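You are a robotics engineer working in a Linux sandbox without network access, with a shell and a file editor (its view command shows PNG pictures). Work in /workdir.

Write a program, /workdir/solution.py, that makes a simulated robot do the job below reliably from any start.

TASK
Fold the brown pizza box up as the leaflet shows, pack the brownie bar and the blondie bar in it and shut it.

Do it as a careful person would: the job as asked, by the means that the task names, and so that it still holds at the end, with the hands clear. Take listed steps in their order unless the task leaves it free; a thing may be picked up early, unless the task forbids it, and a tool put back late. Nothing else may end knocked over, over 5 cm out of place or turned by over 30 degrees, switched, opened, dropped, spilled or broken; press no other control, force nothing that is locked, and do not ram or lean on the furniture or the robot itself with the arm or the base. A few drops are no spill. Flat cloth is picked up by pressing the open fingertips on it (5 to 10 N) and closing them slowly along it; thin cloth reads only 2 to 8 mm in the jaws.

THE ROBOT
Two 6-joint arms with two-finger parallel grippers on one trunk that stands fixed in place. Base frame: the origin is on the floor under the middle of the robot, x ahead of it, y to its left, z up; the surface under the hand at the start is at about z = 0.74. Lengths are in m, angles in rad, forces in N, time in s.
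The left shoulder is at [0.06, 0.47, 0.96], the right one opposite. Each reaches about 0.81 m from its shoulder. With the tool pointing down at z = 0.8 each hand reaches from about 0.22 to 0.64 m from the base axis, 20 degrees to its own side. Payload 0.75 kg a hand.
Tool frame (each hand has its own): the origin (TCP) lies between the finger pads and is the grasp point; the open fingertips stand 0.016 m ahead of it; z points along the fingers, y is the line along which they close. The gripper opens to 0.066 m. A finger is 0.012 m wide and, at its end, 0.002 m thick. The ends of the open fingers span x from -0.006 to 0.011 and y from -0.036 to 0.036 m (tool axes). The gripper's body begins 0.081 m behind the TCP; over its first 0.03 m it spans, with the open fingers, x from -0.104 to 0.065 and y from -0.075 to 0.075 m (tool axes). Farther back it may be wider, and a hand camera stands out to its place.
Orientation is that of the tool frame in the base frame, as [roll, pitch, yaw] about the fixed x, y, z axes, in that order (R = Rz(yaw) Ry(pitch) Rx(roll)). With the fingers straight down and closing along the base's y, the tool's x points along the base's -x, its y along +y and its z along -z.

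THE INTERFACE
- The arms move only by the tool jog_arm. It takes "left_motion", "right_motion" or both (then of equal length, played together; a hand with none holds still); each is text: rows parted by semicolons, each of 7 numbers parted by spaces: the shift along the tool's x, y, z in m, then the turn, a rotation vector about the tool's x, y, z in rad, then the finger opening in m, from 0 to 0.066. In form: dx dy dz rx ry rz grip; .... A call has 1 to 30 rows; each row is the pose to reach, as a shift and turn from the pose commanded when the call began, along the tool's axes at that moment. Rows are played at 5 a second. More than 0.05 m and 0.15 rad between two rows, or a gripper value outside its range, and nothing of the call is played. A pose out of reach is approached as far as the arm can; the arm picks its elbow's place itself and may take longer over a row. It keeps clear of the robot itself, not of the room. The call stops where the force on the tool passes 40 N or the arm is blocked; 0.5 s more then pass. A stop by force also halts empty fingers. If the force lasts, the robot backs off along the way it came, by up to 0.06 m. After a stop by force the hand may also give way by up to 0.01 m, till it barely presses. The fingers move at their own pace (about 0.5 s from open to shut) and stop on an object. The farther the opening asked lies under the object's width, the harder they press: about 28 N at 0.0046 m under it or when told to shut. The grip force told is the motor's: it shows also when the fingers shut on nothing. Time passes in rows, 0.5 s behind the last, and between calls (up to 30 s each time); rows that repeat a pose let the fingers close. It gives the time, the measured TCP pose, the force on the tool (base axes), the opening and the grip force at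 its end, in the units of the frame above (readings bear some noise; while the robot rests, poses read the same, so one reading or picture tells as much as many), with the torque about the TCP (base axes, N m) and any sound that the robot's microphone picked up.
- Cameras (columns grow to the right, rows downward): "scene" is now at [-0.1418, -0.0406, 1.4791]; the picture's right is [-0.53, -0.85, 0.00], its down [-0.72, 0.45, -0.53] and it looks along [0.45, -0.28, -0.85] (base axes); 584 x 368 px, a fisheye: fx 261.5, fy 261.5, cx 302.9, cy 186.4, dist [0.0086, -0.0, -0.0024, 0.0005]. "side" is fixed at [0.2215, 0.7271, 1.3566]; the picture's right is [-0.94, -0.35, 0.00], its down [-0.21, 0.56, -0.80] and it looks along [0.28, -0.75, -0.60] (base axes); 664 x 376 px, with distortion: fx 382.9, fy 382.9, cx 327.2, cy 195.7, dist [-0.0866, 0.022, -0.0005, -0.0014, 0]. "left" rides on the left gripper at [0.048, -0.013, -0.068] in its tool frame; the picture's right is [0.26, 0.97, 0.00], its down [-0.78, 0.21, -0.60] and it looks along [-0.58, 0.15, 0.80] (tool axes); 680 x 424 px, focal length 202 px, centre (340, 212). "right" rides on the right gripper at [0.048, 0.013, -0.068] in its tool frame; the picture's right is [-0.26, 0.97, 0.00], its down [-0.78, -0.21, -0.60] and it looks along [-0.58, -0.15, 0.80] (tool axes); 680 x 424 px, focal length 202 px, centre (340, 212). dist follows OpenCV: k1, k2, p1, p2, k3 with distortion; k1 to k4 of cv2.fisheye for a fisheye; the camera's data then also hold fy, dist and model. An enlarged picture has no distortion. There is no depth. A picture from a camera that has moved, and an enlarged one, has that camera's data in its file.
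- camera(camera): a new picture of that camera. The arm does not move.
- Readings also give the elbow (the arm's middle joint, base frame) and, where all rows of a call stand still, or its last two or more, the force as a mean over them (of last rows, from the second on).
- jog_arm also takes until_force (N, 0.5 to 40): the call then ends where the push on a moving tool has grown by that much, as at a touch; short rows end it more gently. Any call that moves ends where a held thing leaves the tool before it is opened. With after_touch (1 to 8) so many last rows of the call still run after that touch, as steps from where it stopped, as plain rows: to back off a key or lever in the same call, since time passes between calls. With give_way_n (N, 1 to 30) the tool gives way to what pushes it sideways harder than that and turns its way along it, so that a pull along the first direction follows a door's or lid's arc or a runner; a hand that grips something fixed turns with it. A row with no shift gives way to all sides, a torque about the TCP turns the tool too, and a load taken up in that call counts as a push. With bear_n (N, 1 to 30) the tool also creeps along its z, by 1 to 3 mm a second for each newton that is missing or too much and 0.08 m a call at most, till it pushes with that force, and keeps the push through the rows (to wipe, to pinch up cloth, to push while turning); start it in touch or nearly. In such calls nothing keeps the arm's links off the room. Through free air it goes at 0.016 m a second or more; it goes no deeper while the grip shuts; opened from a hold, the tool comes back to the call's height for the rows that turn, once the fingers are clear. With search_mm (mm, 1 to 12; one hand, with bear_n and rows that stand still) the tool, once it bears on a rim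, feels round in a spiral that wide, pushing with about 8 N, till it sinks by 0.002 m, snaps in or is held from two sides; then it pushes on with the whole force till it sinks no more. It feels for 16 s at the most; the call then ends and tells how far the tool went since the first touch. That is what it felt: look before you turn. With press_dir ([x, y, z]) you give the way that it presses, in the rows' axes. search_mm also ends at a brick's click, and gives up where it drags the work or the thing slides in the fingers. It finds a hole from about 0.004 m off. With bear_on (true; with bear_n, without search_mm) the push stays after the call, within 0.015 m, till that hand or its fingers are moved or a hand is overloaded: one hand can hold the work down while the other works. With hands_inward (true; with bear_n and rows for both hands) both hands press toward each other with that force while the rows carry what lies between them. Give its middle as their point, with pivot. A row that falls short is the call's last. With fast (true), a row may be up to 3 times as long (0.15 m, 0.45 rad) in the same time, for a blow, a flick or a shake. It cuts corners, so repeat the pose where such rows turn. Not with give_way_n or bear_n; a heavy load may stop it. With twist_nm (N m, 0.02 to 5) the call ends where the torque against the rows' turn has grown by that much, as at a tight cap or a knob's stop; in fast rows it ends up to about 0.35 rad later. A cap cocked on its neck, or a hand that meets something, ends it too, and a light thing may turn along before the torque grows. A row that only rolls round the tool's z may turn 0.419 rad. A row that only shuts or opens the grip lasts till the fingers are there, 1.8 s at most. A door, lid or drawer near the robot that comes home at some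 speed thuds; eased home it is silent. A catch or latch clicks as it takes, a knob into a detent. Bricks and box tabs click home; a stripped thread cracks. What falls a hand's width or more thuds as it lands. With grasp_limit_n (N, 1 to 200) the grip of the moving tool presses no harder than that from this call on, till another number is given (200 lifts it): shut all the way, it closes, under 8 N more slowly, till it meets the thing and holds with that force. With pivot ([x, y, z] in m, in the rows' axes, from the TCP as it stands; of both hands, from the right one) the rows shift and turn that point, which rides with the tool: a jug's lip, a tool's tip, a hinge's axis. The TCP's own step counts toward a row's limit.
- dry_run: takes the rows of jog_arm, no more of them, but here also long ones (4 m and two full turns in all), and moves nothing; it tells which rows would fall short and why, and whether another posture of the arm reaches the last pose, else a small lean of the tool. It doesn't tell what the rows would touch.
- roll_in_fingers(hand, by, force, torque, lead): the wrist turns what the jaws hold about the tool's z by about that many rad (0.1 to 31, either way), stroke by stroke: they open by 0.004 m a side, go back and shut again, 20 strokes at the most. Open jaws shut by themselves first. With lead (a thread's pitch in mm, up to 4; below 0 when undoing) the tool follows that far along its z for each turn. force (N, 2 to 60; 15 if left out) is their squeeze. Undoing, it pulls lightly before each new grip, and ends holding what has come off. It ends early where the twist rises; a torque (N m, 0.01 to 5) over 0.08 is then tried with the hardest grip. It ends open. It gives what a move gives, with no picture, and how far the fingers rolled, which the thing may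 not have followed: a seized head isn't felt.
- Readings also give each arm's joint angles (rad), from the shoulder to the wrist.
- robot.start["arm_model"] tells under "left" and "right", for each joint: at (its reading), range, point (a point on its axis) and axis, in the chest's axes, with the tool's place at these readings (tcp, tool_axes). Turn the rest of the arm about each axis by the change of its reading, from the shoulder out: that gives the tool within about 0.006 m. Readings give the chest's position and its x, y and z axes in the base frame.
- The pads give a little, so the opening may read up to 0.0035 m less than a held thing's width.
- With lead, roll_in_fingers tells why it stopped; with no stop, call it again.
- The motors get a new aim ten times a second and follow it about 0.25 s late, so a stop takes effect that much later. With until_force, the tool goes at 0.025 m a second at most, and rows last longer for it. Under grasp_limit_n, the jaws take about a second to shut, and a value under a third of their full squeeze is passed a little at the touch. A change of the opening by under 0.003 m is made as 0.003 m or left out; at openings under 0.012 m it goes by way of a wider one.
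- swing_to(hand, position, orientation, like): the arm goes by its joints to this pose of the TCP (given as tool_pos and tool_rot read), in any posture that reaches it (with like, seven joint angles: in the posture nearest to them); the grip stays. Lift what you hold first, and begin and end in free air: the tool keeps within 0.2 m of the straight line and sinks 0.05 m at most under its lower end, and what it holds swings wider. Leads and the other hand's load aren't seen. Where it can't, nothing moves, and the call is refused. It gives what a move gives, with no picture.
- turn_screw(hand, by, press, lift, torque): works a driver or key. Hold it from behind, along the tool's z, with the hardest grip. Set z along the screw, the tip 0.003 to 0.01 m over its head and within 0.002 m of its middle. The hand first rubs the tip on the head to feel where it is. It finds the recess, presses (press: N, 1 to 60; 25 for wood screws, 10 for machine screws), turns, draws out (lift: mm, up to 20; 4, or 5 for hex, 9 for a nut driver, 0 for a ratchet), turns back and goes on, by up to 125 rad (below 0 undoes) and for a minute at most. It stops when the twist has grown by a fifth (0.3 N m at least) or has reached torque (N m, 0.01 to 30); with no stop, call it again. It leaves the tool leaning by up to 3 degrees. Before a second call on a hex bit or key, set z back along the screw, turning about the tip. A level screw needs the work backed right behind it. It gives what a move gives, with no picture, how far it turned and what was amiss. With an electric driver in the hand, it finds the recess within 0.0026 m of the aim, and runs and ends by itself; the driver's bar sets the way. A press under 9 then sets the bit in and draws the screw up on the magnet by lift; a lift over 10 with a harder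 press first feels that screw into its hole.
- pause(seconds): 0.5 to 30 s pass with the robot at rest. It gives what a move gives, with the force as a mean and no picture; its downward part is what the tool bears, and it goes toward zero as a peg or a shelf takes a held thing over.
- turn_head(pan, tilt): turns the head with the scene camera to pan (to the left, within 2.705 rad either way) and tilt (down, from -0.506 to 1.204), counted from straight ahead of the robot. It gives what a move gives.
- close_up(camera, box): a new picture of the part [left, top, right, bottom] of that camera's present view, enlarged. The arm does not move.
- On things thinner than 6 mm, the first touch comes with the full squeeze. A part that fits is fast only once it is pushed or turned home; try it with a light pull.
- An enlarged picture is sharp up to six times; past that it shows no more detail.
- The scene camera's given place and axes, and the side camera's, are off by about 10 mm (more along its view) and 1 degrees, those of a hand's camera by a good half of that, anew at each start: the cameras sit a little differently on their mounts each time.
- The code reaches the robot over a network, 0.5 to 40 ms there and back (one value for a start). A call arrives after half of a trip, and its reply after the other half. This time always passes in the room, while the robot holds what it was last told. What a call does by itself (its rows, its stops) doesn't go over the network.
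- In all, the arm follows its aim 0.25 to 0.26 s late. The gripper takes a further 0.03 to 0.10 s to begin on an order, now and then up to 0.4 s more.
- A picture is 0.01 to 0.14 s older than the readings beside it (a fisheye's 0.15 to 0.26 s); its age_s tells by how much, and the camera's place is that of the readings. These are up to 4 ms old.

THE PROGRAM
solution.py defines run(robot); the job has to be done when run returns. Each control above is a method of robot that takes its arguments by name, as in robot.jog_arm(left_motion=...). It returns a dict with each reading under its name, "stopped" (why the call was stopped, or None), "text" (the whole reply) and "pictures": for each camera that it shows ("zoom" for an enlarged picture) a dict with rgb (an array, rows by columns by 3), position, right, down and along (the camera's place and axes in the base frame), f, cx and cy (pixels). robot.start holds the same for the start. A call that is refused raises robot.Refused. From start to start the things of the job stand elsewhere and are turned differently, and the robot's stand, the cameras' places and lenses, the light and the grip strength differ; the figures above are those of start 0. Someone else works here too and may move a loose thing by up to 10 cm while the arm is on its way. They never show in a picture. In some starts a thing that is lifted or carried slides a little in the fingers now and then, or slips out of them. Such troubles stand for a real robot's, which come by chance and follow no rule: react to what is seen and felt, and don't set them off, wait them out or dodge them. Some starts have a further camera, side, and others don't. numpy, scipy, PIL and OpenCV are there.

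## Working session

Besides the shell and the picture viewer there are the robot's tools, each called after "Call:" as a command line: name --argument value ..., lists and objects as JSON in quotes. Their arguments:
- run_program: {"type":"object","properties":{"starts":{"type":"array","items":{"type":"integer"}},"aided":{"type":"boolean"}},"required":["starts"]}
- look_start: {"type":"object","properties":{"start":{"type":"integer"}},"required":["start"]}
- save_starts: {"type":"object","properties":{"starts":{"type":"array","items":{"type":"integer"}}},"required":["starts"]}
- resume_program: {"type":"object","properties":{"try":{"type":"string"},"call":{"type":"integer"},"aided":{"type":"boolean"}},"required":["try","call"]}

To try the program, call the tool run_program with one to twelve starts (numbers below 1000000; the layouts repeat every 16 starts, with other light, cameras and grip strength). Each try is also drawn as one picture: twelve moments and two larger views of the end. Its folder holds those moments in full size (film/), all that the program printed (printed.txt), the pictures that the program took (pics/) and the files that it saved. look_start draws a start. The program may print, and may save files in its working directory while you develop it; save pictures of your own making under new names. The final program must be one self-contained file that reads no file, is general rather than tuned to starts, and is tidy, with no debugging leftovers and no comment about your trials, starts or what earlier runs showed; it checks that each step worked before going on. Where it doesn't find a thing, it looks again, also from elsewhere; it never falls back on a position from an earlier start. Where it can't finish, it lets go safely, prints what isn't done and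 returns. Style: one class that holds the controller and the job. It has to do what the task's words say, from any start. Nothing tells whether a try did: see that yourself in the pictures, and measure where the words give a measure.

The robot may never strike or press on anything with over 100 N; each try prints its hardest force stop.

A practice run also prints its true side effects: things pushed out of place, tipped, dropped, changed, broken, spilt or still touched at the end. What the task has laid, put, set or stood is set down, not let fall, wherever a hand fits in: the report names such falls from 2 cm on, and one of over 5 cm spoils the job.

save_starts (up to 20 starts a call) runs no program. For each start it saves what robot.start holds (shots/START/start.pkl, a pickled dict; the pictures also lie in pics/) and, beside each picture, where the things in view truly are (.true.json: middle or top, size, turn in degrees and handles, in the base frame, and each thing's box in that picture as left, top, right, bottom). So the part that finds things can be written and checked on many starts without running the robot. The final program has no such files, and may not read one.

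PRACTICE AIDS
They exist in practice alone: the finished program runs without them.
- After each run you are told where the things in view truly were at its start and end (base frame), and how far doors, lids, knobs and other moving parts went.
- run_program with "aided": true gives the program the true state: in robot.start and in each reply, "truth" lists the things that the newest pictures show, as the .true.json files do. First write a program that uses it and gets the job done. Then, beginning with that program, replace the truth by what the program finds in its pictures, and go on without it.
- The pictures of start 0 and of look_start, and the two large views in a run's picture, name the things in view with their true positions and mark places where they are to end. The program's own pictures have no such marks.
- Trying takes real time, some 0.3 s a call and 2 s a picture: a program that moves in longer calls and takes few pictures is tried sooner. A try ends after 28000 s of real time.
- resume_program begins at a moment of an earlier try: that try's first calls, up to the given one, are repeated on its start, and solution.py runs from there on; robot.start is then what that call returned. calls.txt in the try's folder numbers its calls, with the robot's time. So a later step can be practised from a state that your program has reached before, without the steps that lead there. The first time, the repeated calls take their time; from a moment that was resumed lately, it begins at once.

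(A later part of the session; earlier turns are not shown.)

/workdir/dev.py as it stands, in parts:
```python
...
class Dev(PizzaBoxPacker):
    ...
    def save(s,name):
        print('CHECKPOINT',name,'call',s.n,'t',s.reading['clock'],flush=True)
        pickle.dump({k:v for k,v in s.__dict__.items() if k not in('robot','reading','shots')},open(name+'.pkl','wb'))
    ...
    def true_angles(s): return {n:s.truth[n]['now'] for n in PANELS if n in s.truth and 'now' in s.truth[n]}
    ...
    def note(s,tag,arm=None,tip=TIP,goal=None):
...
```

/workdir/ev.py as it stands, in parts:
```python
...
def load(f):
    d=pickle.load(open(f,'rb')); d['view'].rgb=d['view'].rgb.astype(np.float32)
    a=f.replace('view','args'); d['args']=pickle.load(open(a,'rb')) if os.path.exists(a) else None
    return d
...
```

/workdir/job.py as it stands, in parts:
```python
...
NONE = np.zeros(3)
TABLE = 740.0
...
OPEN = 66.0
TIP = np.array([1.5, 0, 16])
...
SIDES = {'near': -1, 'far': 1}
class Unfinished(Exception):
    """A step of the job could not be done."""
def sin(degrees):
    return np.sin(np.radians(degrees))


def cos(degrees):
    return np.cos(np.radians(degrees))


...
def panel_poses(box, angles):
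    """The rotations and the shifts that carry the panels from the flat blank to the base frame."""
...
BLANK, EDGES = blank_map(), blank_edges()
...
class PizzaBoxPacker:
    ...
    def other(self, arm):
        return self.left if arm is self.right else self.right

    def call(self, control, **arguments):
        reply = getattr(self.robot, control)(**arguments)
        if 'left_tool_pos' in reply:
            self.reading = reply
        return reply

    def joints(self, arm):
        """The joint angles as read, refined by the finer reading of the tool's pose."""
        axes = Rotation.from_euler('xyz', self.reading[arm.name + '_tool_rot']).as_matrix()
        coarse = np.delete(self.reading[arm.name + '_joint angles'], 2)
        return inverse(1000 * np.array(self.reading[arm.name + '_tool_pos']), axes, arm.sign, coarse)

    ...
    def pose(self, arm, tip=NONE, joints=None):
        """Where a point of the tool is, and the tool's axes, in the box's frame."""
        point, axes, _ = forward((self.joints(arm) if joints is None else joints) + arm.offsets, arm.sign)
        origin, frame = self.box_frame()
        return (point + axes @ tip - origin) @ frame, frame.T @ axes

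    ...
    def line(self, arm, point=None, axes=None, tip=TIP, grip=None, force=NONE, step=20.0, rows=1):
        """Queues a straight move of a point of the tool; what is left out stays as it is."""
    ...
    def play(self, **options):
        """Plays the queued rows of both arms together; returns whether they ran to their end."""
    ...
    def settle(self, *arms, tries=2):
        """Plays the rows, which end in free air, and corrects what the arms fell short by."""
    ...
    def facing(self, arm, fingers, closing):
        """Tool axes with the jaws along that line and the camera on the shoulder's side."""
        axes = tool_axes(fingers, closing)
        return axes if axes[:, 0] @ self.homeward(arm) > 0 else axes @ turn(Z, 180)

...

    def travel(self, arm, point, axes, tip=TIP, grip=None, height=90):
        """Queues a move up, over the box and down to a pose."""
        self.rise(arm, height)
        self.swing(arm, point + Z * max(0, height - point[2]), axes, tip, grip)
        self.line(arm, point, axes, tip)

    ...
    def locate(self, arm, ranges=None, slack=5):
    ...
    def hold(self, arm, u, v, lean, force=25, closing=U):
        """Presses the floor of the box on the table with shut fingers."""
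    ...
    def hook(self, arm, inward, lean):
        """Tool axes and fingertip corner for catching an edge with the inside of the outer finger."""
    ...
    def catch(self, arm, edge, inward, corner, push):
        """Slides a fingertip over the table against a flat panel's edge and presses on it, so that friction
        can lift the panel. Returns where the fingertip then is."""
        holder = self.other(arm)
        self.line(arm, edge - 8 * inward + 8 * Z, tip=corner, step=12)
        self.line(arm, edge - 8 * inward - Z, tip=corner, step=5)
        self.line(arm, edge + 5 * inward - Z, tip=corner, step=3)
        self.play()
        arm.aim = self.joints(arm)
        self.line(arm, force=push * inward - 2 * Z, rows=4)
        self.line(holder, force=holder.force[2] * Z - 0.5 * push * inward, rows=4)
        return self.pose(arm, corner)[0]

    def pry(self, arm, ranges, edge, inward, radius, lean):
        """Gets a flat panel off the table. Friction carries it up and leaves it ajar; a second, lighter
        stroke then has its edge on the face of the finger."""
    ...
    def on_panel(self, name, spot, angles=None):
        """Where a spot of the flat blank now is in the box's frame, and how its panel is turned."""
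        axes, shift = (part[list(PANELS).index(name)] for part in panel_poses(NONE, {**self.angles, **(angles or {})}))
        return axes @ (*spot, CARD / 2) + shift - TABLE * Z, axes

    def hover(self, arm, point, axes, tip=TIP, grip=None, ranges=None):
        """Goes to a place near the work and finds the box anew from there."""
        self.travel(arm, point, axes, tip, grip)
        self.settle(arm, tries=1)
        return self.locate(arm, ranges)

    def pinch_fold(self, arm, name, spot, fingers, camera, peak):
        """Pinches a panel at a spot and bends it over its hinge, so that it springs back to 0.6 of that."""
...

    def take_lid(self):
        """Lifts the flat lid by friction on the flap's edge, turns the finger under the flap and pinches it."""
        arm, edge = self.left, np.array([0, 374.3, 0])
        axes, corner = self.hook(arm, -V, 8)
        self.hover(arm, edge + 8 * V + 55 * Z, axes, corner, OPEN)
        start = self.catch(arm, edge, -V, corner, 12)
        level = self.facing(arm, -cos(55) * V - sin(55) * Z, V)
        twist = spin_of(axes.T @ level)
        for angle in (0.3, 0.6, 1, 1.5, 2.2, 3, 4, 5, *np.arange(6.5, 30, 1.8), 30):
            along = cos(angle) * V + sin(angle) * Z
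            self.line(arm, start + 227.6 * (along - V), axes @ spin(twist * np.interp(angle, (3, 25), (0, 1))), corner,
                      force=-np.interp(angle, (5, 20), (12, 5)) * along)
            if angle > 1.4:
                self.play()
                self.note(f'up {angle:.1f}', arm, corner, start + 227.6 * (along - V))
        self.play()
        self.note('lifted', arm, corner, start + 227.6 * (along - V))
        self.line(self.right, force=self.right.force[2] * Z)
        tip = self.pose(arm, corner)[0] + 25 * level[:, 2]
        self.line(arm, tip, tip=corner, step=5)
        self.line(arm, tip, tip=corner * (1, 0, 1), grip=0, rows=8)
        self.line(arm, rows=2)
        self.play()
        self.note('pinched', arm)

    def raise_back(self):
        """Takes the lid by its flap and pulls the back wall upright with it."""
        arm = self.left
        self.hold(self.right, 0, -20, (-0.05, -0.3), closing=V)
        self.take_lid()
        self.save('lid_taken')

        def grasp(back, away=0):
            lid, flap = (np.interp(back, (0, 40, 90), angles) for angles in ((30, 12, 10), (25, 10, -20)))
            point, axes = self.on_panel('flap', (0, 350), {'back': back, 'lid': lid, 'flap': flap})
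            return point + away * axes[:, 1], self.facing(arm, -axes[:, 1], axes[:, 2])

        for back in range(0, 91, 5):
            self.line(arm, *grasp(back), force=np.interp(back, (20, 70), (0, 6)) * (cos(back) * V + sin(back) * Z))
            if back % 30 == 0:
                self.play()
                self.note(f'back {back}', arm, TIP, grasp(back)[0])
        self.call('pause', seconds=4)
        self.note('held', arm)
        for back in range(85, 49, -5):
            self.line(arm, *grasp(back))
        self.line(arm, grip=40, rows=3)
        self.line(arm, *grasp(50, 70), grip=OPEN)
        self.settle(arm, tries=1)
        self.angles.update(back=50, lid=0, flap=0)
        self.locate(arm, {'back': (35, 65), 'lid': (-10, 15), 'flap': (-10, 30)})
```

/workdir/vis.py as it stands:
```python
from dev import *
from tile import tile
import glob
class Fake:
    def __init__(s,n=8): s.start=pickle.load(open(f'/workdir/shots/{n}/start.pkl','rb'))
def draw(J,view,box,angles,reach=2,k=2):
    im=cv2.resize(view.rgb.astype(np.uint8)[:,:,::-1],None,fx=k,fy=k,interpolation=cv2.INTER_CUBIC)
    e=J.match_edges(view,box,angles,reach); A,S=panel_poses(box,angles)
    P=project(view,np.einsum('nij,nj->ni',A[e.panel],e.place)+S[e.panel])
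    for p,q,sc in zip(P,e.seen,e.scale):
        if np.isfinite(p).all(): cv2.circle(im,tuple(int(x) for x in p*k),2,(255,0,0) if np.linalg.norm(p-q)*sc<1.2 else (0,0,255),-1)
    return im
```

```bash
cd /workdir; python3 ev.py 033 163 173
```

```text
163 left 132/148 True [-4.6  0.3  0.2] inner:87±3.0/90 0.2s
173 left 268/406 True [-5.6 -5.   1.8] inner:86±3.0/90 back:3±1.2/0 lid:24±1.2/-0 flap:28±0.9/0 FS:94±0.8/90 NBE:92±1.5/86 1.4s
```

View /workdir/tmp/a.png

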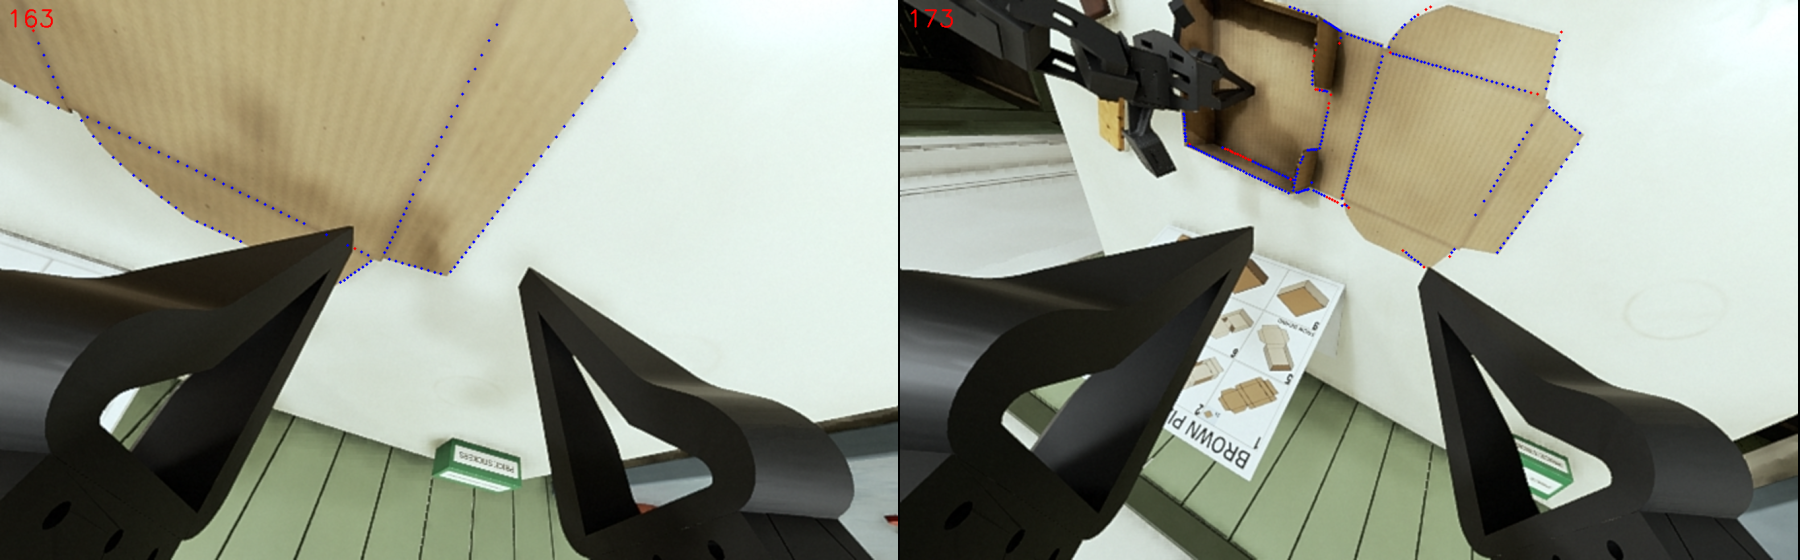

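```bash
cd /workdir; python3 - <<'EOF'
s=open('/workdir/job.py').read()
a=s.index("        holder = self.other(arm)\n        self.line(arm, edge - 8 * inward + 8 * Z"); b=s.index("        self.line(arm, force=push * inward - 2 * Z, rows=4)\n        self.line(holder, force=holder.force[2]")
s=s[:a]+'''        holder = self.other(arm)
        self.line(arm, edge - 8 * inward + 8 * Z, tip=corner, step=12)
        self.line(arm, edge - 8 * inward - 4 * Z, tip=corner, step=4)
        self.play()
        arm.aim = self.joints(arm)
        level = self.pose(arm, corner)[0][2] * Z
        self.note(f'level {level[2]:.1f}')
        self.line(arm, edge + 3 * inward + level, tip=corner, force=4 * inward - 2 * Z, step=2.5)
        self.play()
        self.note('caught', arm, corner, edge)
        arm.aim = self.joints(arm)
'''+s[b:]
a=s.index("    def take_lid(self):"); b=s.index("    def raise_back(self):")
s=s[:a]+'''    def pry_lid(self):
        """Lifts the flat lid by friction on the flap's edge, so far that it stays ajar."""
        arm, edge = self.left, np.array([0, 374.3, 0])
        axes, corner = self.hook(arm, -V, 8)
        for attempt in range(7):
            self.hover(arm, edge + 40 * V + 130 * Z, axes, corner, OPEN, {'lid': (0, 35), 'back': (0, 20), 'flap': (0, 45)})
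            if self.on_panel('flap', edge[:2])[0][2] > 18:
                return
            self.hover(arm, edge + 8 * V + 45 * Z, axes, corner)
            start = self.catch(arm, edge + 5 * (attempt % 3) * U, -V, corner, 13)
            for angle in (0.3, 0.6, 1, 1.5, 2.2, 3, 4, 5, *range(7, 30, 2), *range(30, 61, 3)):
                along = cos(angle) * V + sin(angle) * Z
                self.line(arm, start + 227.6 * (along - V), tip=corner, force=-np.interp(angle, (30, 50), (13, 6)) * along)
                if angle in (3, 15, 30, 45, 60):
                    self.play()
                    self.note(f'up {angle:.1f}', arm, corner, start + 227.6 * (along - V))
            self.line(self.right, force=self.right.force[2] * Z)
            self.line(arm, rows=10)
            for angle, radius in ((50, 232), (40, 250), (30, 280)):
                self.line(arm, (0, 146.7, 0) + radius * (cos(angle) * V + sin(angle) * Z), tip=corner)
        raise Unfinished('the lid would not come off the table')

'''+s[b:]
open('/workdir/job.py','w').write(s)
EOF
cat > solution.py <<'EOF'
import sys; sys.path.insert(0,'/workdir')
from dev import *
def run(robot):
    J=Dev(robot,'032_start4/back_ears')
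    J.hold(J.right, 0, -20, (-0.05, -0.3), closing=V)
    J.pry_lid()
    J.note('done'); J.save('lid_pried')
EOF
python3 mock.py 4
```

```text
time 30 calls 15
```

Call:
resume_program --try "032_start4" --call 159 --aided true

```text
start 4: the program ran to its end; ended at 448 s after 26 calls; force stops 0; side effects: bake box is still touched; picture: runs/035_start4/film.png
truly, at the start (base frame, m): brown pizza box middle [0.343, -0.025, 0.741], turned -17.0 degrees; brownie bar middle [0.293, -0.313, 0.75], turned 20.0 degrees; brown pizza box inside top [0.343, -0.024, 0.742], turned -17.0 degrees; blondie bar middle [0.483, -0.318, 0.75], turned -19.0 degrees; brown pizza box left side middle [0.231, 0.009, 0.741], turned to 0.0 degrees (shut 90.0, open 0.0); brown pizza box front wall middle [0.308, -0.14, 0.741], turned to -0.0 degrees (shut 90.0, open 0.0); brown pizza box left front ear middle [0.196, -0.107, 0.741], turned to -0.0 degrees (shut 90.0, open 0.0); brown pizza box wall top middle [0.3, -0.168, 0.741], turned to -0.0 degrees (shut 90.0, open 0.0); brown pizza box back wall middle [0.378, 0.091, 0.741], turned to -0.0 degrees (shut 90.0, open 0.0); brown pizza box left back ear middle [0.266, 0.124, 0.741], turned to 0.0 degrees (shut 90.0, open 0.0); brown pizza box inner wall middle [0.291, -0.194, 0.741], turned to -0.0 degrees (shut 90.0, open 0.0); brown pizza box right side middle [0.455, -0.059, 0.741], turned to 0.0 degrees (shut 90.0, open 0.0); brown pizza box right front ear middle [0.419, -0.175, 0.741], turned to -0.0 degrees (shut 90.0, open 0.0); brown pizza box right back ear middle [0.489, 0.056, 0.741], turned to 0.0 degrees (shut 90.0, open 0.0); brown pizza box lid middle [0.412, 0.203, 0.741], turned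 to 0.0 degrees (shut 90.0, open 0.0); brown pizza box left lid wing middle [0.309, 0.238, 0.741], turned to 0.0 degrees (shut 90.0, open 0.0)
truly, at the end (base frame, m): brown pizza box middle [0.383, -0.003, 0.741], turned -2.0 degrees; brownie bar middle [0.293, -0.313, 0.75], turned 20.0 degrees; brown pizza box inside top [0.383, -0.001, 0.742], turned -2.0 degrees; blondie bar middle [0.483, -0.318, 0.75], turned -19.0 degrees; brown pizza box inner wall middle [0.38, -0.092, 0.767], turned to 90.1 degrees (shut 90.0, open 0.0); brown pizza box front wall middle [0.38, -0.097, 0.767], turned to 89.5 degrees (shut 90.0, open 0.0); brown pizza box wall top middle [0.38, -0.095, 0.793], turned to 89.1 degrees (shut 90.0, open 0.0); brown pizza box left side middle [0.292, 0.001, 0.767], turned to 90.5 degrees (shut 90.0, open 0.0); brown pizza box right side middle [0.474, -0.006, 0.767], turned to 89.8 degrees (shut 90.0, open 0.0); brown pizza box lid flap middle [0.395, 0.343, 0.775], turned to 26.5 degrees (shut 90.0, open 0.0); brown pizza box left back ear middle [0.323, 0.093, 0.766], turned to 86.3 degrees (shut 90.0, open 0.0); brown pizza box right back ear middle [0.45, 0.089, 0.767], turned to 86.7 degrees (shut 90.0, open 0.0); brown pizza box back wall middle [0.387, 0.118, 0.741], turned to 0.1 degrees (shut 90.0, open 0.0); brown pizza box lid middle [0.391, 0.234, 0.752], turned to 6.8 degrees (shut 90.0, open 0.0); brown pizza box right lid wing middle [0.5, 0.234, 0.752], turned to 0.1 degrees (shut 90.0, open 0.0); brown pizza box left lid wing middle [0.283, 0.242, 0.752], turned to 0.0 degrees (shut 90.0, open 0.0)
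truly, parts that move: brown pizza box left side turns from 90 (shut) to 0 (open) degrees: 0 at the start, 0 to 90.5 on the way, 90.5 at the end; brown pizza box front wall turns from 90 (shut) to 0 (open) degrees: -0 at the start, -0 to 90 on the way, 89.5 at the end; brown pizza box left front ear turns from 90 (shut) to 0 (open) degrees: -0 at the start, -0 to -0 on the way, -0 at the end; brown pizza box wall top turns from 90 (shut) to 0 (open) degrees: -0 at the start, -0 to 90.7 on the way, 89.1 at the end; brown pizza box back wall turns from 90 (shut) to 0 (open) degrees: -0 at the start, -0.5 to 14.6 on the way, 0.1 at the end; brown pizza box left back ear turns from 90 (shut) to 0 (open) degrees: 0 at the start, 0 to 86.4 on the way, 86.3 at the end; brown pizza box inner wall turns from 90 (shut) to 0 (open) degrees: -0 at the start, -0 to 90.1 on the way, 90.1 at the end; brown pizza box right side turns from 90 (shut) to 0 (open) degrees: 0 at the start, 0 to 89.9 on the way, 89.8 at the end
  fit#163 150/150  dbox [-0.4 -0.1  0.1] true-fit [-3.9  0.5  0.4] inner:87/90
  fit#165 110/118  dbox [ 0.2  0.4 -0. ] true-fit [-4.1  0.1  0.4] inner:87/90
level 1.6 front=90 top=89 inner=90 FS=90 FFE=90 FBE=87 NS=90 NFE=90 NBE=86 BOX [-4.1  0.1  0.4]
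caught err [-0.2  1.8  1.7] 
up 3.0 err [-0.2 -2.8  1.7] lid=3
up 15.0 err [ -4.6 -24.3   2.8] lid=-0 flap=7
up 30.0 err [ -8.2 -20.7  -0.3] 
up 45.0 err [-6.2 -9.3 -1.7] 
up 60.0 err [-5.8 -4.1 -6.2] 
  fit#174 150/151  dbox [-0.8  0.1 -0.1] true-fit [-3.4 -0.1  0.5] inner:87/90 flap:5/7
  fit#176 114/120  dbox [ 0.6 -0.1 -0.1] true-fit [-3.8  0.   0.5] inner:87/90
level 1.7 
caught err [-0.1  1.4  1.9] 
up 3.0 err [ 0.9 -7.3  3.6] flap=28
up 15.0 err [ -2.5 -19.6   3.3] back=2 lid=6 flap=54
up 30.0 err [ -6.1 -17.8  -0.4] back=10 lid=12
up 45.0 err [-6.6 -7.5 -2.3] back=15 lid=22 flap=43
up 60.0 err [-4.7 -1.9 -5.9] back=13 lid=38
  fit#185 142/148  dbox [-1.6  2.4 -0.1] true-fit [-2.4 -2.4  0. ] inner:87/90 back:2/0 lid:4/7 flap:33/26
done back=0 lid=7 flap=26 BOX [-2.4 -2.4  0. ]
CHECKPOINT lid_pried call 185 t 447.8
```

```bash
cd /workdir
python3 - <<'EOF'
s=open('/workdir/job.py').read()
s=s.replace("""*range(7, 30, 2), *range(30, 61, 3)):""","""*range(7, 30, 2), *range(30, 52, 3)):""")
s=s.replace("""                if angle in (3, 15, 30, 45, 60):
                    self.play()
                    self.note(f'up {angle:.1f}', arm, corner, start + 227.6 * (along - V))
""","")
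s=s.replace("""            self.line(self.right, force=self.right.force[2] * Z)
            self.line(arm, rows=10)
            for angle, radius in ((50, 232), (40, 250), (30, 280)):""","""            self.play()
            self.note('up', arm, corner, start + 227.6 * (along - V))
            self.line(self.right, force=self.right.force[2] * Z)
            self.line(arm, rows=10)
            for angle, radius in ((42, 235), (33, 255), (28, 285)):""")
s=s.replace("[0][2] > 18:","[0][2] > 15:")
a=s.index("    def raise_back(self):")
s=s[:a]+'''    def raise_back(self):
        """Takes the lid by its flap and pulls the back wall upright with it."""
        arm, ajar = self.left, self.angles['back'] + self.angles['lid']

        def grasp(back, away=0):
            lid, flap = (np.interp(back, (0, 40, 90), angles) for angles in ((ajar, 8, 10), (50 - ajar, 15, -20)))
            point, axes = self.on_panel('flap', (0, 350), {'back': back, 'lid': lid, 'flap': flap})
            return point + away * axes[:, 1], self.facing(arm, -axes[:, 1], axes[:, 2])

        axes = grasp(0)[1]
        lower = TIP - V * np.sign(axes[2, 1]) * 20
        outside, under = (np.maximum(self.on_panel('flap', (0, v))[0] + shift, (-np.inf, 0, 2))
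                          for v, shift in ((374, 14 * (V - Z)), (355, -9 * Z)))
        self.travel(arm, outside + 6 * Z, axes, lower, grip=40, height=outside[2] + 60)
        self.settle(arm, tries=1)
        self.line(arm, outside, tip=lower, step=4)
        self.line(arm, under, tip=lower, step=6)
        self.line(arm, *grasp(0), grip=0, rows=6)
        self.line(arm, rows=3)
        self.play()
        self.note('pinched', arm)
        for back in range(0, 91, 5):
            self.line(arm, *grasp(back), force=np.interp(back, (20, 70), (0, 6)) * (cos(back) * V + sin(back) * Z))
            if back % 30 == 0:
                self.play()
                self.note(f'back {back}', arm, TIP, grasp(back)[0])
        self.call('pause', seconds=4)
        self.note('held', arm)
        for back in range(85, 49, -5):
            self.line(arm, *grasp(back))
        self.line(arm, grip=40, rows=3)
        self.line(arm, *grasp(50, 70), grip=OPEN)
        self.settle(arm, tries=1)
        self.angles.update(back=50, lid=0, flap=0)
        self.locate(arm, {'back': (0, 65), 'lid': (-10, 15), 'flap': (-10, 30)})

    def fold_wing(self, which, peak):
        sign = SIDES[which]
        self.pinch_fold(self.left, which + ' wing', (118 * sign, 295), -V - 0.18 * sign * U, sign * U, peak)
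'''
open('/workdir/job.py','w').write(s)
EOF
cat > solution.py <<'EOF'
import sys; sys.path.insert(0,'/workdir')
from dev import *
def run(robot):
    J=Dev(robot,'035_start4/lid_pried')
    J.raise_back()
    J.note('done'); J.save('back')
    if J.mock: J.angles.update(back=52,lid=3,flap=5)
    else: J.angles.update(J.true_angles())
    J.fold_wing('near',138)
    J.fold_wing('far',138)
    J.note('done'); J.save('wings')
EOF
python3 mock.py 4
```

```text
time 43 calls 16Traceback (most recent call last):
  File "/workdir/mock.py", line 53, in <module>
    with contextlib.redirect_stdout(f): runpy.run_path('/workdir/solution.py')['run'](m)
                                        ~~~~~~~~~~~~~~~~~~~~~~~~~~~~~~~~~~~~~~~~~~~~~^^^
  File "/workdir/solution.py", line 10, in run
    J.fold_wing('far',138)
    ~~~~~~~~~~~^^^^^^^^^^^
  File "/workdir/job.py", line 953, in fold_wing
    self.pinch_fold(self.left, which + ' wing', (118 * sign, 295), -V - 0.18 * sign * U, sign * U, peak)
    ~~~~~~~~~~~~~~~^^^^^^^^^^^^^^^^^^^^^^^^^^^^^^^^^^^^^^^^^^^^^^^^^^^^^^^^^^^^^^^^^^^^^^^^^^^^^^^^^^^^^
  File "/workdir/job.py", line 781, in pinch_fold
    self.hover(arm, *grasp(self.angles[name], 55), grip=36)
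    ~~~~~~~~~~^^^^^^^^^^^^^^^^^^^^^^^^^^^^^^^^^^^^^^^^^^^^^
  File "/workdir/job.py", line 770, in hover
    self.travel(arm, point, axes, tip, grip)
    ~~~~~~~~~~~^^^^^^^^^^^^^^^^^^^^^^^^^^^^^
  File "/workdir/job.py", line 350, in travel
    self.swing(arm, point + Z * max(0, height - point[2]), axes, tip, grip)
    ~~~~~~~~~~^^^^^^^^^^^^^^^^^^^^^^^^^^^^^^^^^^^^^^^^^^^^^^^^^^^^^^^^^^^^^
  File "/workdir/job.py", line 285, in swing
    goal = self.solve(arm, point - axes @ tip, axes, near=np.array([0, 0, 0, 0, 1.5, 0]))
  File "/workdir/job.py", line 258, in solve
    raise Unfinished(f'a pose is out of reach {arm.name} {point} {joints}')
job.Unfinished: a pose is out of reach left [129.1 251.9 220.9] [ 0.2  0.6  1.1  0.6  1.5 -3.1]
```

```bash
cd /workdir; python3 - <<'EOF'
s=open('/workdir/job.py').read()
s=s.replace("-V - 0.18 * sign * U, sign * U, peak)","-V - 0.18 * sign * U, -U, peak)")
s=s.replace('''        """Queues a move up, over the box and down to a pose."""
''','''        """Queues a move up, over the box and down to a pose."""
        if height >= 90:
            height = max(height, self.skyline(self.pose(arm, TIP, arm.aim)[0], point) + 35)
''')
s=s.replace('''    def travel(self, arm''','''    def skyline(self, first, last):
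        """How high the box stands near the way between two points."""
        axes, shifts = (part[EDGES.panel] for part in panel_poses(NONE, self.angles))
        points = np.einsum('nij,nj->ni', axes, EDGES.place) + shifts
        gaps = np.linalg.norm(points[:, None, :2] - np.linspace(first, last, 12)[:, :2], axis=2).min(1)
        return np.max(points[gaps < 70, 2], initial=TABLE) - TABLE

    def travel(self, arm''')
open('/workdir/job.py','w').write(s)
EOF
python3 mock.py 4
```

```text
WARN box left flap 10 19
WARN box left flap 10 22
time 62 calls 23
```

Call:
resume_program --try "035_start4" --call 185 --aided true

```text
start 4: the program ran to its end; ended at 518 s after 23 calls; force stops 0; side effects: bake box is still touched; picture: runs/036_start4/film.png
truly, at the start (base frame, m): brown pizza box middle [0.343, -0.025, 0.741], turned -17.0 degrees; brownie bar middle [0.293, -0.313, 0.75], turned 20.0 degrees; brown pizza box inside top [0.343, -0.024, 0.742], turned -17.0 degrees; blondie bar middle [0.483, -0.318, 0.75], turned -19.0 degrees; brown pizza box left side middle [0.231, 0.009, 0.741], turned to 0.0 degrees (shut 90.0, open 0.0); brown pizza box front wall middle [0.308, -0.14, 0.741], turned to -0.0 degrees (shut 90.0, open 0.0); brown pizza box left front ear middle [0.196, -0.107, 0.741], turned to -0.0 degrees (shut 90.0, open 0.0); brown pizza box wall top middle [0.3, -0.168, 0.741], turned to -0.0 degrees (shut 90.0, open 0.0); brown pizza box back wall middle [0.378, 0.091, 0.741], turned to -0.0 degrees (shut 90.0, open 0.0); brown pizza box left back ear middle [0.266, 0.124, 0.741], turned to 0.0 degrees (shut 90.0, open 0.0); brown pizza box inner wall middle [0.291, -0.194, 0.741], turned to -0.0 degrees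 (shut 90.0, open 0.0); brown pizza box right side middle [0.455, -0.059, 0.741], turned to 0.0 degrees (shut 90.0, open 0.0); brown pizza box right front ear middle [0.419, -0.175, 0.741], turned to -0.0 degrees (shut 90.0, open 0.0); brown pizza box right back ear middle [0.489, 0.056, 0.741], turned to 0.0 degrees (shut 90.0, open 0.0); brown pizza box lid middle [0.412, 0.203, 0.741], turned to 0.0 degrees (shut 90.0, open 0.0); brown pizza box left lid wing middle [0.309, 0.238, 0.741], turned to 0.0 degrees (shut 90.0, open 0.0)
truly, at the end (base frame, m): brown pizza box middle [0.382, -0.002, 0.741], turned -2.0 degrees; brownie bar middle [0.293, -0.313, 0.75], turned 20.0 degrees; brown pizza box inside top [0.382, -0.001, 0.742], turned -2.0 degrees; blondie bar middle [0.483, -0.318, 0.75], turned -19.0 degrees; brown pizza box inner wall middle [0.379, -0.092, 0.767], turned to 90.3 degrees (shut 90.0, open 0.0); brown pizza box front wall middle [0.379, -0.097, 0.767], turned to 89.5 degrees (shut 90.0, open 0.0); brown pizza box wall top middle [0.379, -0.094, 0.793], turned to 88.9 degrees (shut 90.0, open 0.0); brown pizza box left side middle [0.291, 0.001, 0.767], turned to 90.2 degrees (shut 90.0, open 0.0); brown pizza box right side middle [0.473, -0.004, 0.767], turned to 89.7 degrees (shut 90.0, open 0.0); brown pizza box lid flap middle [0.39, 0.304, 0.885], turned to -3.6 degrees (shut 90.0, open 0.0); brown pizza box right lid wing middle [0.479, 0.201, 0.838], turned to 78.7 degrees (shut 90.0, open 0.0); brown pizza box left back ear middle [0.321, 0.094, 0.767], turned to 86.5 degrees (shut 90.0, open 0.0); brown pizza box right back ear middle [0.447, 0.09, 0.767], turned to 86.7 degrees (shut 90.0, open 0.0); brown pizza box back wall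 middle [0.385, 0.116, 0.753], turned to 28.9 degrees (shut 90.0, open 0.0); brown pizza box lid middle [0.387, 0.212, 0.819], turned to 7.1 degrees (shut 90.0, open 0.0); brown pizza box left lid wing middle [0.295, 0.205, 0.838], turned to 78.8 degrees (shut 90.0, open 0.0)
truly, parts that move: brown pizza box left side turns from 90 (shut) to 0 (open) degrees: 0 at the start, 0 to 90.5 on the way, 90.2 at the end; brown pizza box front wall turns from 90 (shut) to 0 (open) degrees: -0 at the start, -0 to 90 on the way, 89.5 at the end; brown pizza box left front ear turns from 90 (shut) to 0 (open) degrees: -0 at the start, -0 to -0 on the way, -0 at the end; brown pizza box wall top turns from 90 (shut) to 0 (open) degrees: -0 at the start, -0 to 90.7 on the way, 88.9 at the end; brown pizza box back wall turns from 90 (shut) to 0 (open) degrees: -0 at the start, -0.5 to 89.1 on the way, 28.9 at the end; brown pizza box left back ear turns from 90 (shut) to 0 (open) degrees: 0 at the start, 0 to 89.6 on the way, 86.5 at the end; brown pizza box inner wall turns from 90 (shut) to 0 (open) degrees: -0 at the start, -0 to 90.3 on the way, 90.3 at the end; brown pizza box right side turns from 90 (shut) to 0 (open) degrees: 0 at the start, 0 to 89.9 on the way, 89.7 at the end
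pinched [ -1.2 335.6  38. ] front=90 top=89 inner=90 lid=7 flap=42 FS=90 FFE=90 FBE=87 NS=90 NFE=90 NBE=86
back 0 err [-1.2 -5.8  1.2] 
back 30 err [-4.7 -7.6  1.1] back=27 lid=13 flap=19
back 60 err [-5.9  0.2 -4.4] back=58 lid=10 flap=3 NBE=88 BOX [-3.4 -0.4  1.2]
back 90 err [-3.4  2.9 -2.5] back=88 flap=-17 FBE=90
held [ -3.4  68.7 251. ] 
  fit#194 370/392  dbox [-0.9 -1.1  0.8] true-fit [-2.5 -0.3  0.4] front:90/90 inner:86/90 back:27/30 lid:15/12 flap:3/3 FS:93/90 FFE:88/90 FW:1/0 NBE:90/87 NW:0/0
done back=30 lid=12 flap=3 FBE=87 NBE=87
CHECKPOINT back call 194 t 474.0
  fit#196 214/302  dbox [ 3.  -2.4  0.2] true-fit [-5.6  2.5  0.2] back:26/30 lid:15/12 FS:91/90
peak err [-3.7  1.1 -1.6] lid=11 flap=-22 NW=137 BOX [-6.5  3.1 -0.3]
  fit#201 252/293  dbox [-5.   0.9 -0.7] true-fit [-1.5  2.2  0.4] back:26/30 lid:11/8 flap:-0/-4 FBE:84/87 FW:1/0 NW:80/79
  fit#203 66/108  dbox [ 2.4 -0.6  0.3] true-fit [-4.3  3.2  0. ] back:27/30 lid:9/8 flap:-0/-4 FS:91/90
peak err [-2.6 -3.3  2.1] back=33 lid=2 flap=-14 FW=136 NW=79 BOX [-5.   3.4  0. ]
  fit#208 172/238  dbox [-1.   1.5  1.3] true-fit [-4.   1.9 -1.3] back:31/29 lid:2/7 flap:1/-4 FS:87/90 FBE:87/87 FW:67/79 NS:93/90
done back=29 lid=7 flap=-4 FW=79 BOX [-4.2  1.8 -1.3]
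CHECKPOINT wings call 208 t 518.0
```

```bash
cd /workdir
cat > t6.py <<'EOF'
import json,glob,numpy as np
for n in range(16):
    T={}
    for f in glob.glob(f'shots/{n}/pics/*.true.json'):
        for t in json.load(open(f))['things']: T[t['name']]=t
    o=[n]
    for k in('brown pizza box','brownie bar','blondie bar','leaflet'):
        t=T.get(k)
        if t:
            c=np.array(t.get('centre') or t.get('top'))*1000; o.append(f"{k[:7]} ({c[0]:.0f},{c[1]:.0f}) y{t['yaw']:.0f}"+(f" R{np.hypot(c[0]-60,c[1]+470):.0f}@{np.degrees(np.arctan2(c[1]+470,c[0]-60)):.0f} L{np.hypot(c[0]-60,c[1]-470):.0f}" if 'bar' in k else ''))
    print(*o,[k for k in T if 'pizza' not in k and 'bar' not in k and k!='leaflet'])
print(T['brownie bar'],T['blondie bar'],T['leaflet'])
EOF
python3 t6.py
```

```text
0 brown p (379,-23) y23 brownie (297,-291) y17 R297@37 L797 blondie (534,-290) y3 R507@21 L896 []
1 brown p (434,38) y12 brownie (328,-312) y1 R311@31 L827 blondie (521,-363) y18 R473@13 L952 []
2 brown p (359,-51) y2 brownie (309,-322) y11 R290@31 L830 blondie (451,-327) y1 R416@20 L888 []
3 brown p (314,155) y40 brownie (482,-91) y43 R567@42 L702 blondie (623,-92) y31 R678@34 L795 []
4 brown p (343,-25) y-17 brownie (293,-313) y20 R281@34 L817 blondie (483,-318) y-19 R449@20 L894 []
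5 brown p (396,-21) y-16 brownie (284,-301) y9 R281@37 L803 blondie (453,-312) y29 R424@22 L875 []
6 brown p (323,17) y-20 brownie (306,-319) y12 R289@32 L826 blondie (463,-345) y21 R422@17 L909 []
7 brown p (388,51) y32 brownie (291,-314) y18 R279@34 L817 blondie (513,-290) y16 R487@22 L885 []
8 brown p (431,24) y6 brownie (350,-322) y3 R326@27 L843 blondie (568,-339) y27 R525@14 L955 []
9 brown p (344,151) y25 brownie (497,-100) y44 R573@40 L718 blondie (635,196) y5 R880@49 L637 []
10 brown p (317,-10) y7 brownie (310,-298) y15 R303@35 L808 blondie (525,-291) y-6 R498@21 L892 []
11 brown p (370,22) y-6 brownie (351,-347) y-5 R316@23 L867 blondie (547,-322) y31 R509@17 L930 []
12 brown p (380,7) y20 brownie (341,-297) y18 R330@32 L817 blondie (564,-325) y-41 R524@16 L941 []
13 brown p (400,31) y-12 brownie (351,-344) y-17 R317@23 L864 blondie (551,-327) y-21 R511@16 L936 []
14 brown p (310,174) y39 brownie (471,-60) y56 R581@45 L671 blondie (600,160) y66 R830@49 L623 leaflet (569,463) y-43 []
15 brown p (461,14) y12 brownie (366,-290) y5 R355@30 L819 blondie (652,-264) y9 R627@19 L943 []Traceback (most recent call last):
  File "/workdir/t6.py", line 12, in <module>
    print(T['brownie bar'],T['blondie bar'],T['leaflet'])
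                                            ~^^^^^^^^^^^
KeyError: 'leaflet'
```

```bash
cd /workdir; ls; wc -l job.py dev.py mock.py solution.py
```

```text
__pycache__
dev.py
ev.py
fing.py
flat0.py
geo.py
job.py
kin0.py
lib0.py
lib1.py
mock.py
mont.py
pics
runs
shots
show.py
solution.py
srch.py
start0
t1.py
t2.py
t3.py
t4.py
t5.py
t6.py
tile.py
tmp
top.py
vis.py
  962 job.py
   84 dev.py
   54 mock.py
   11 solution.py
 1111 total
```

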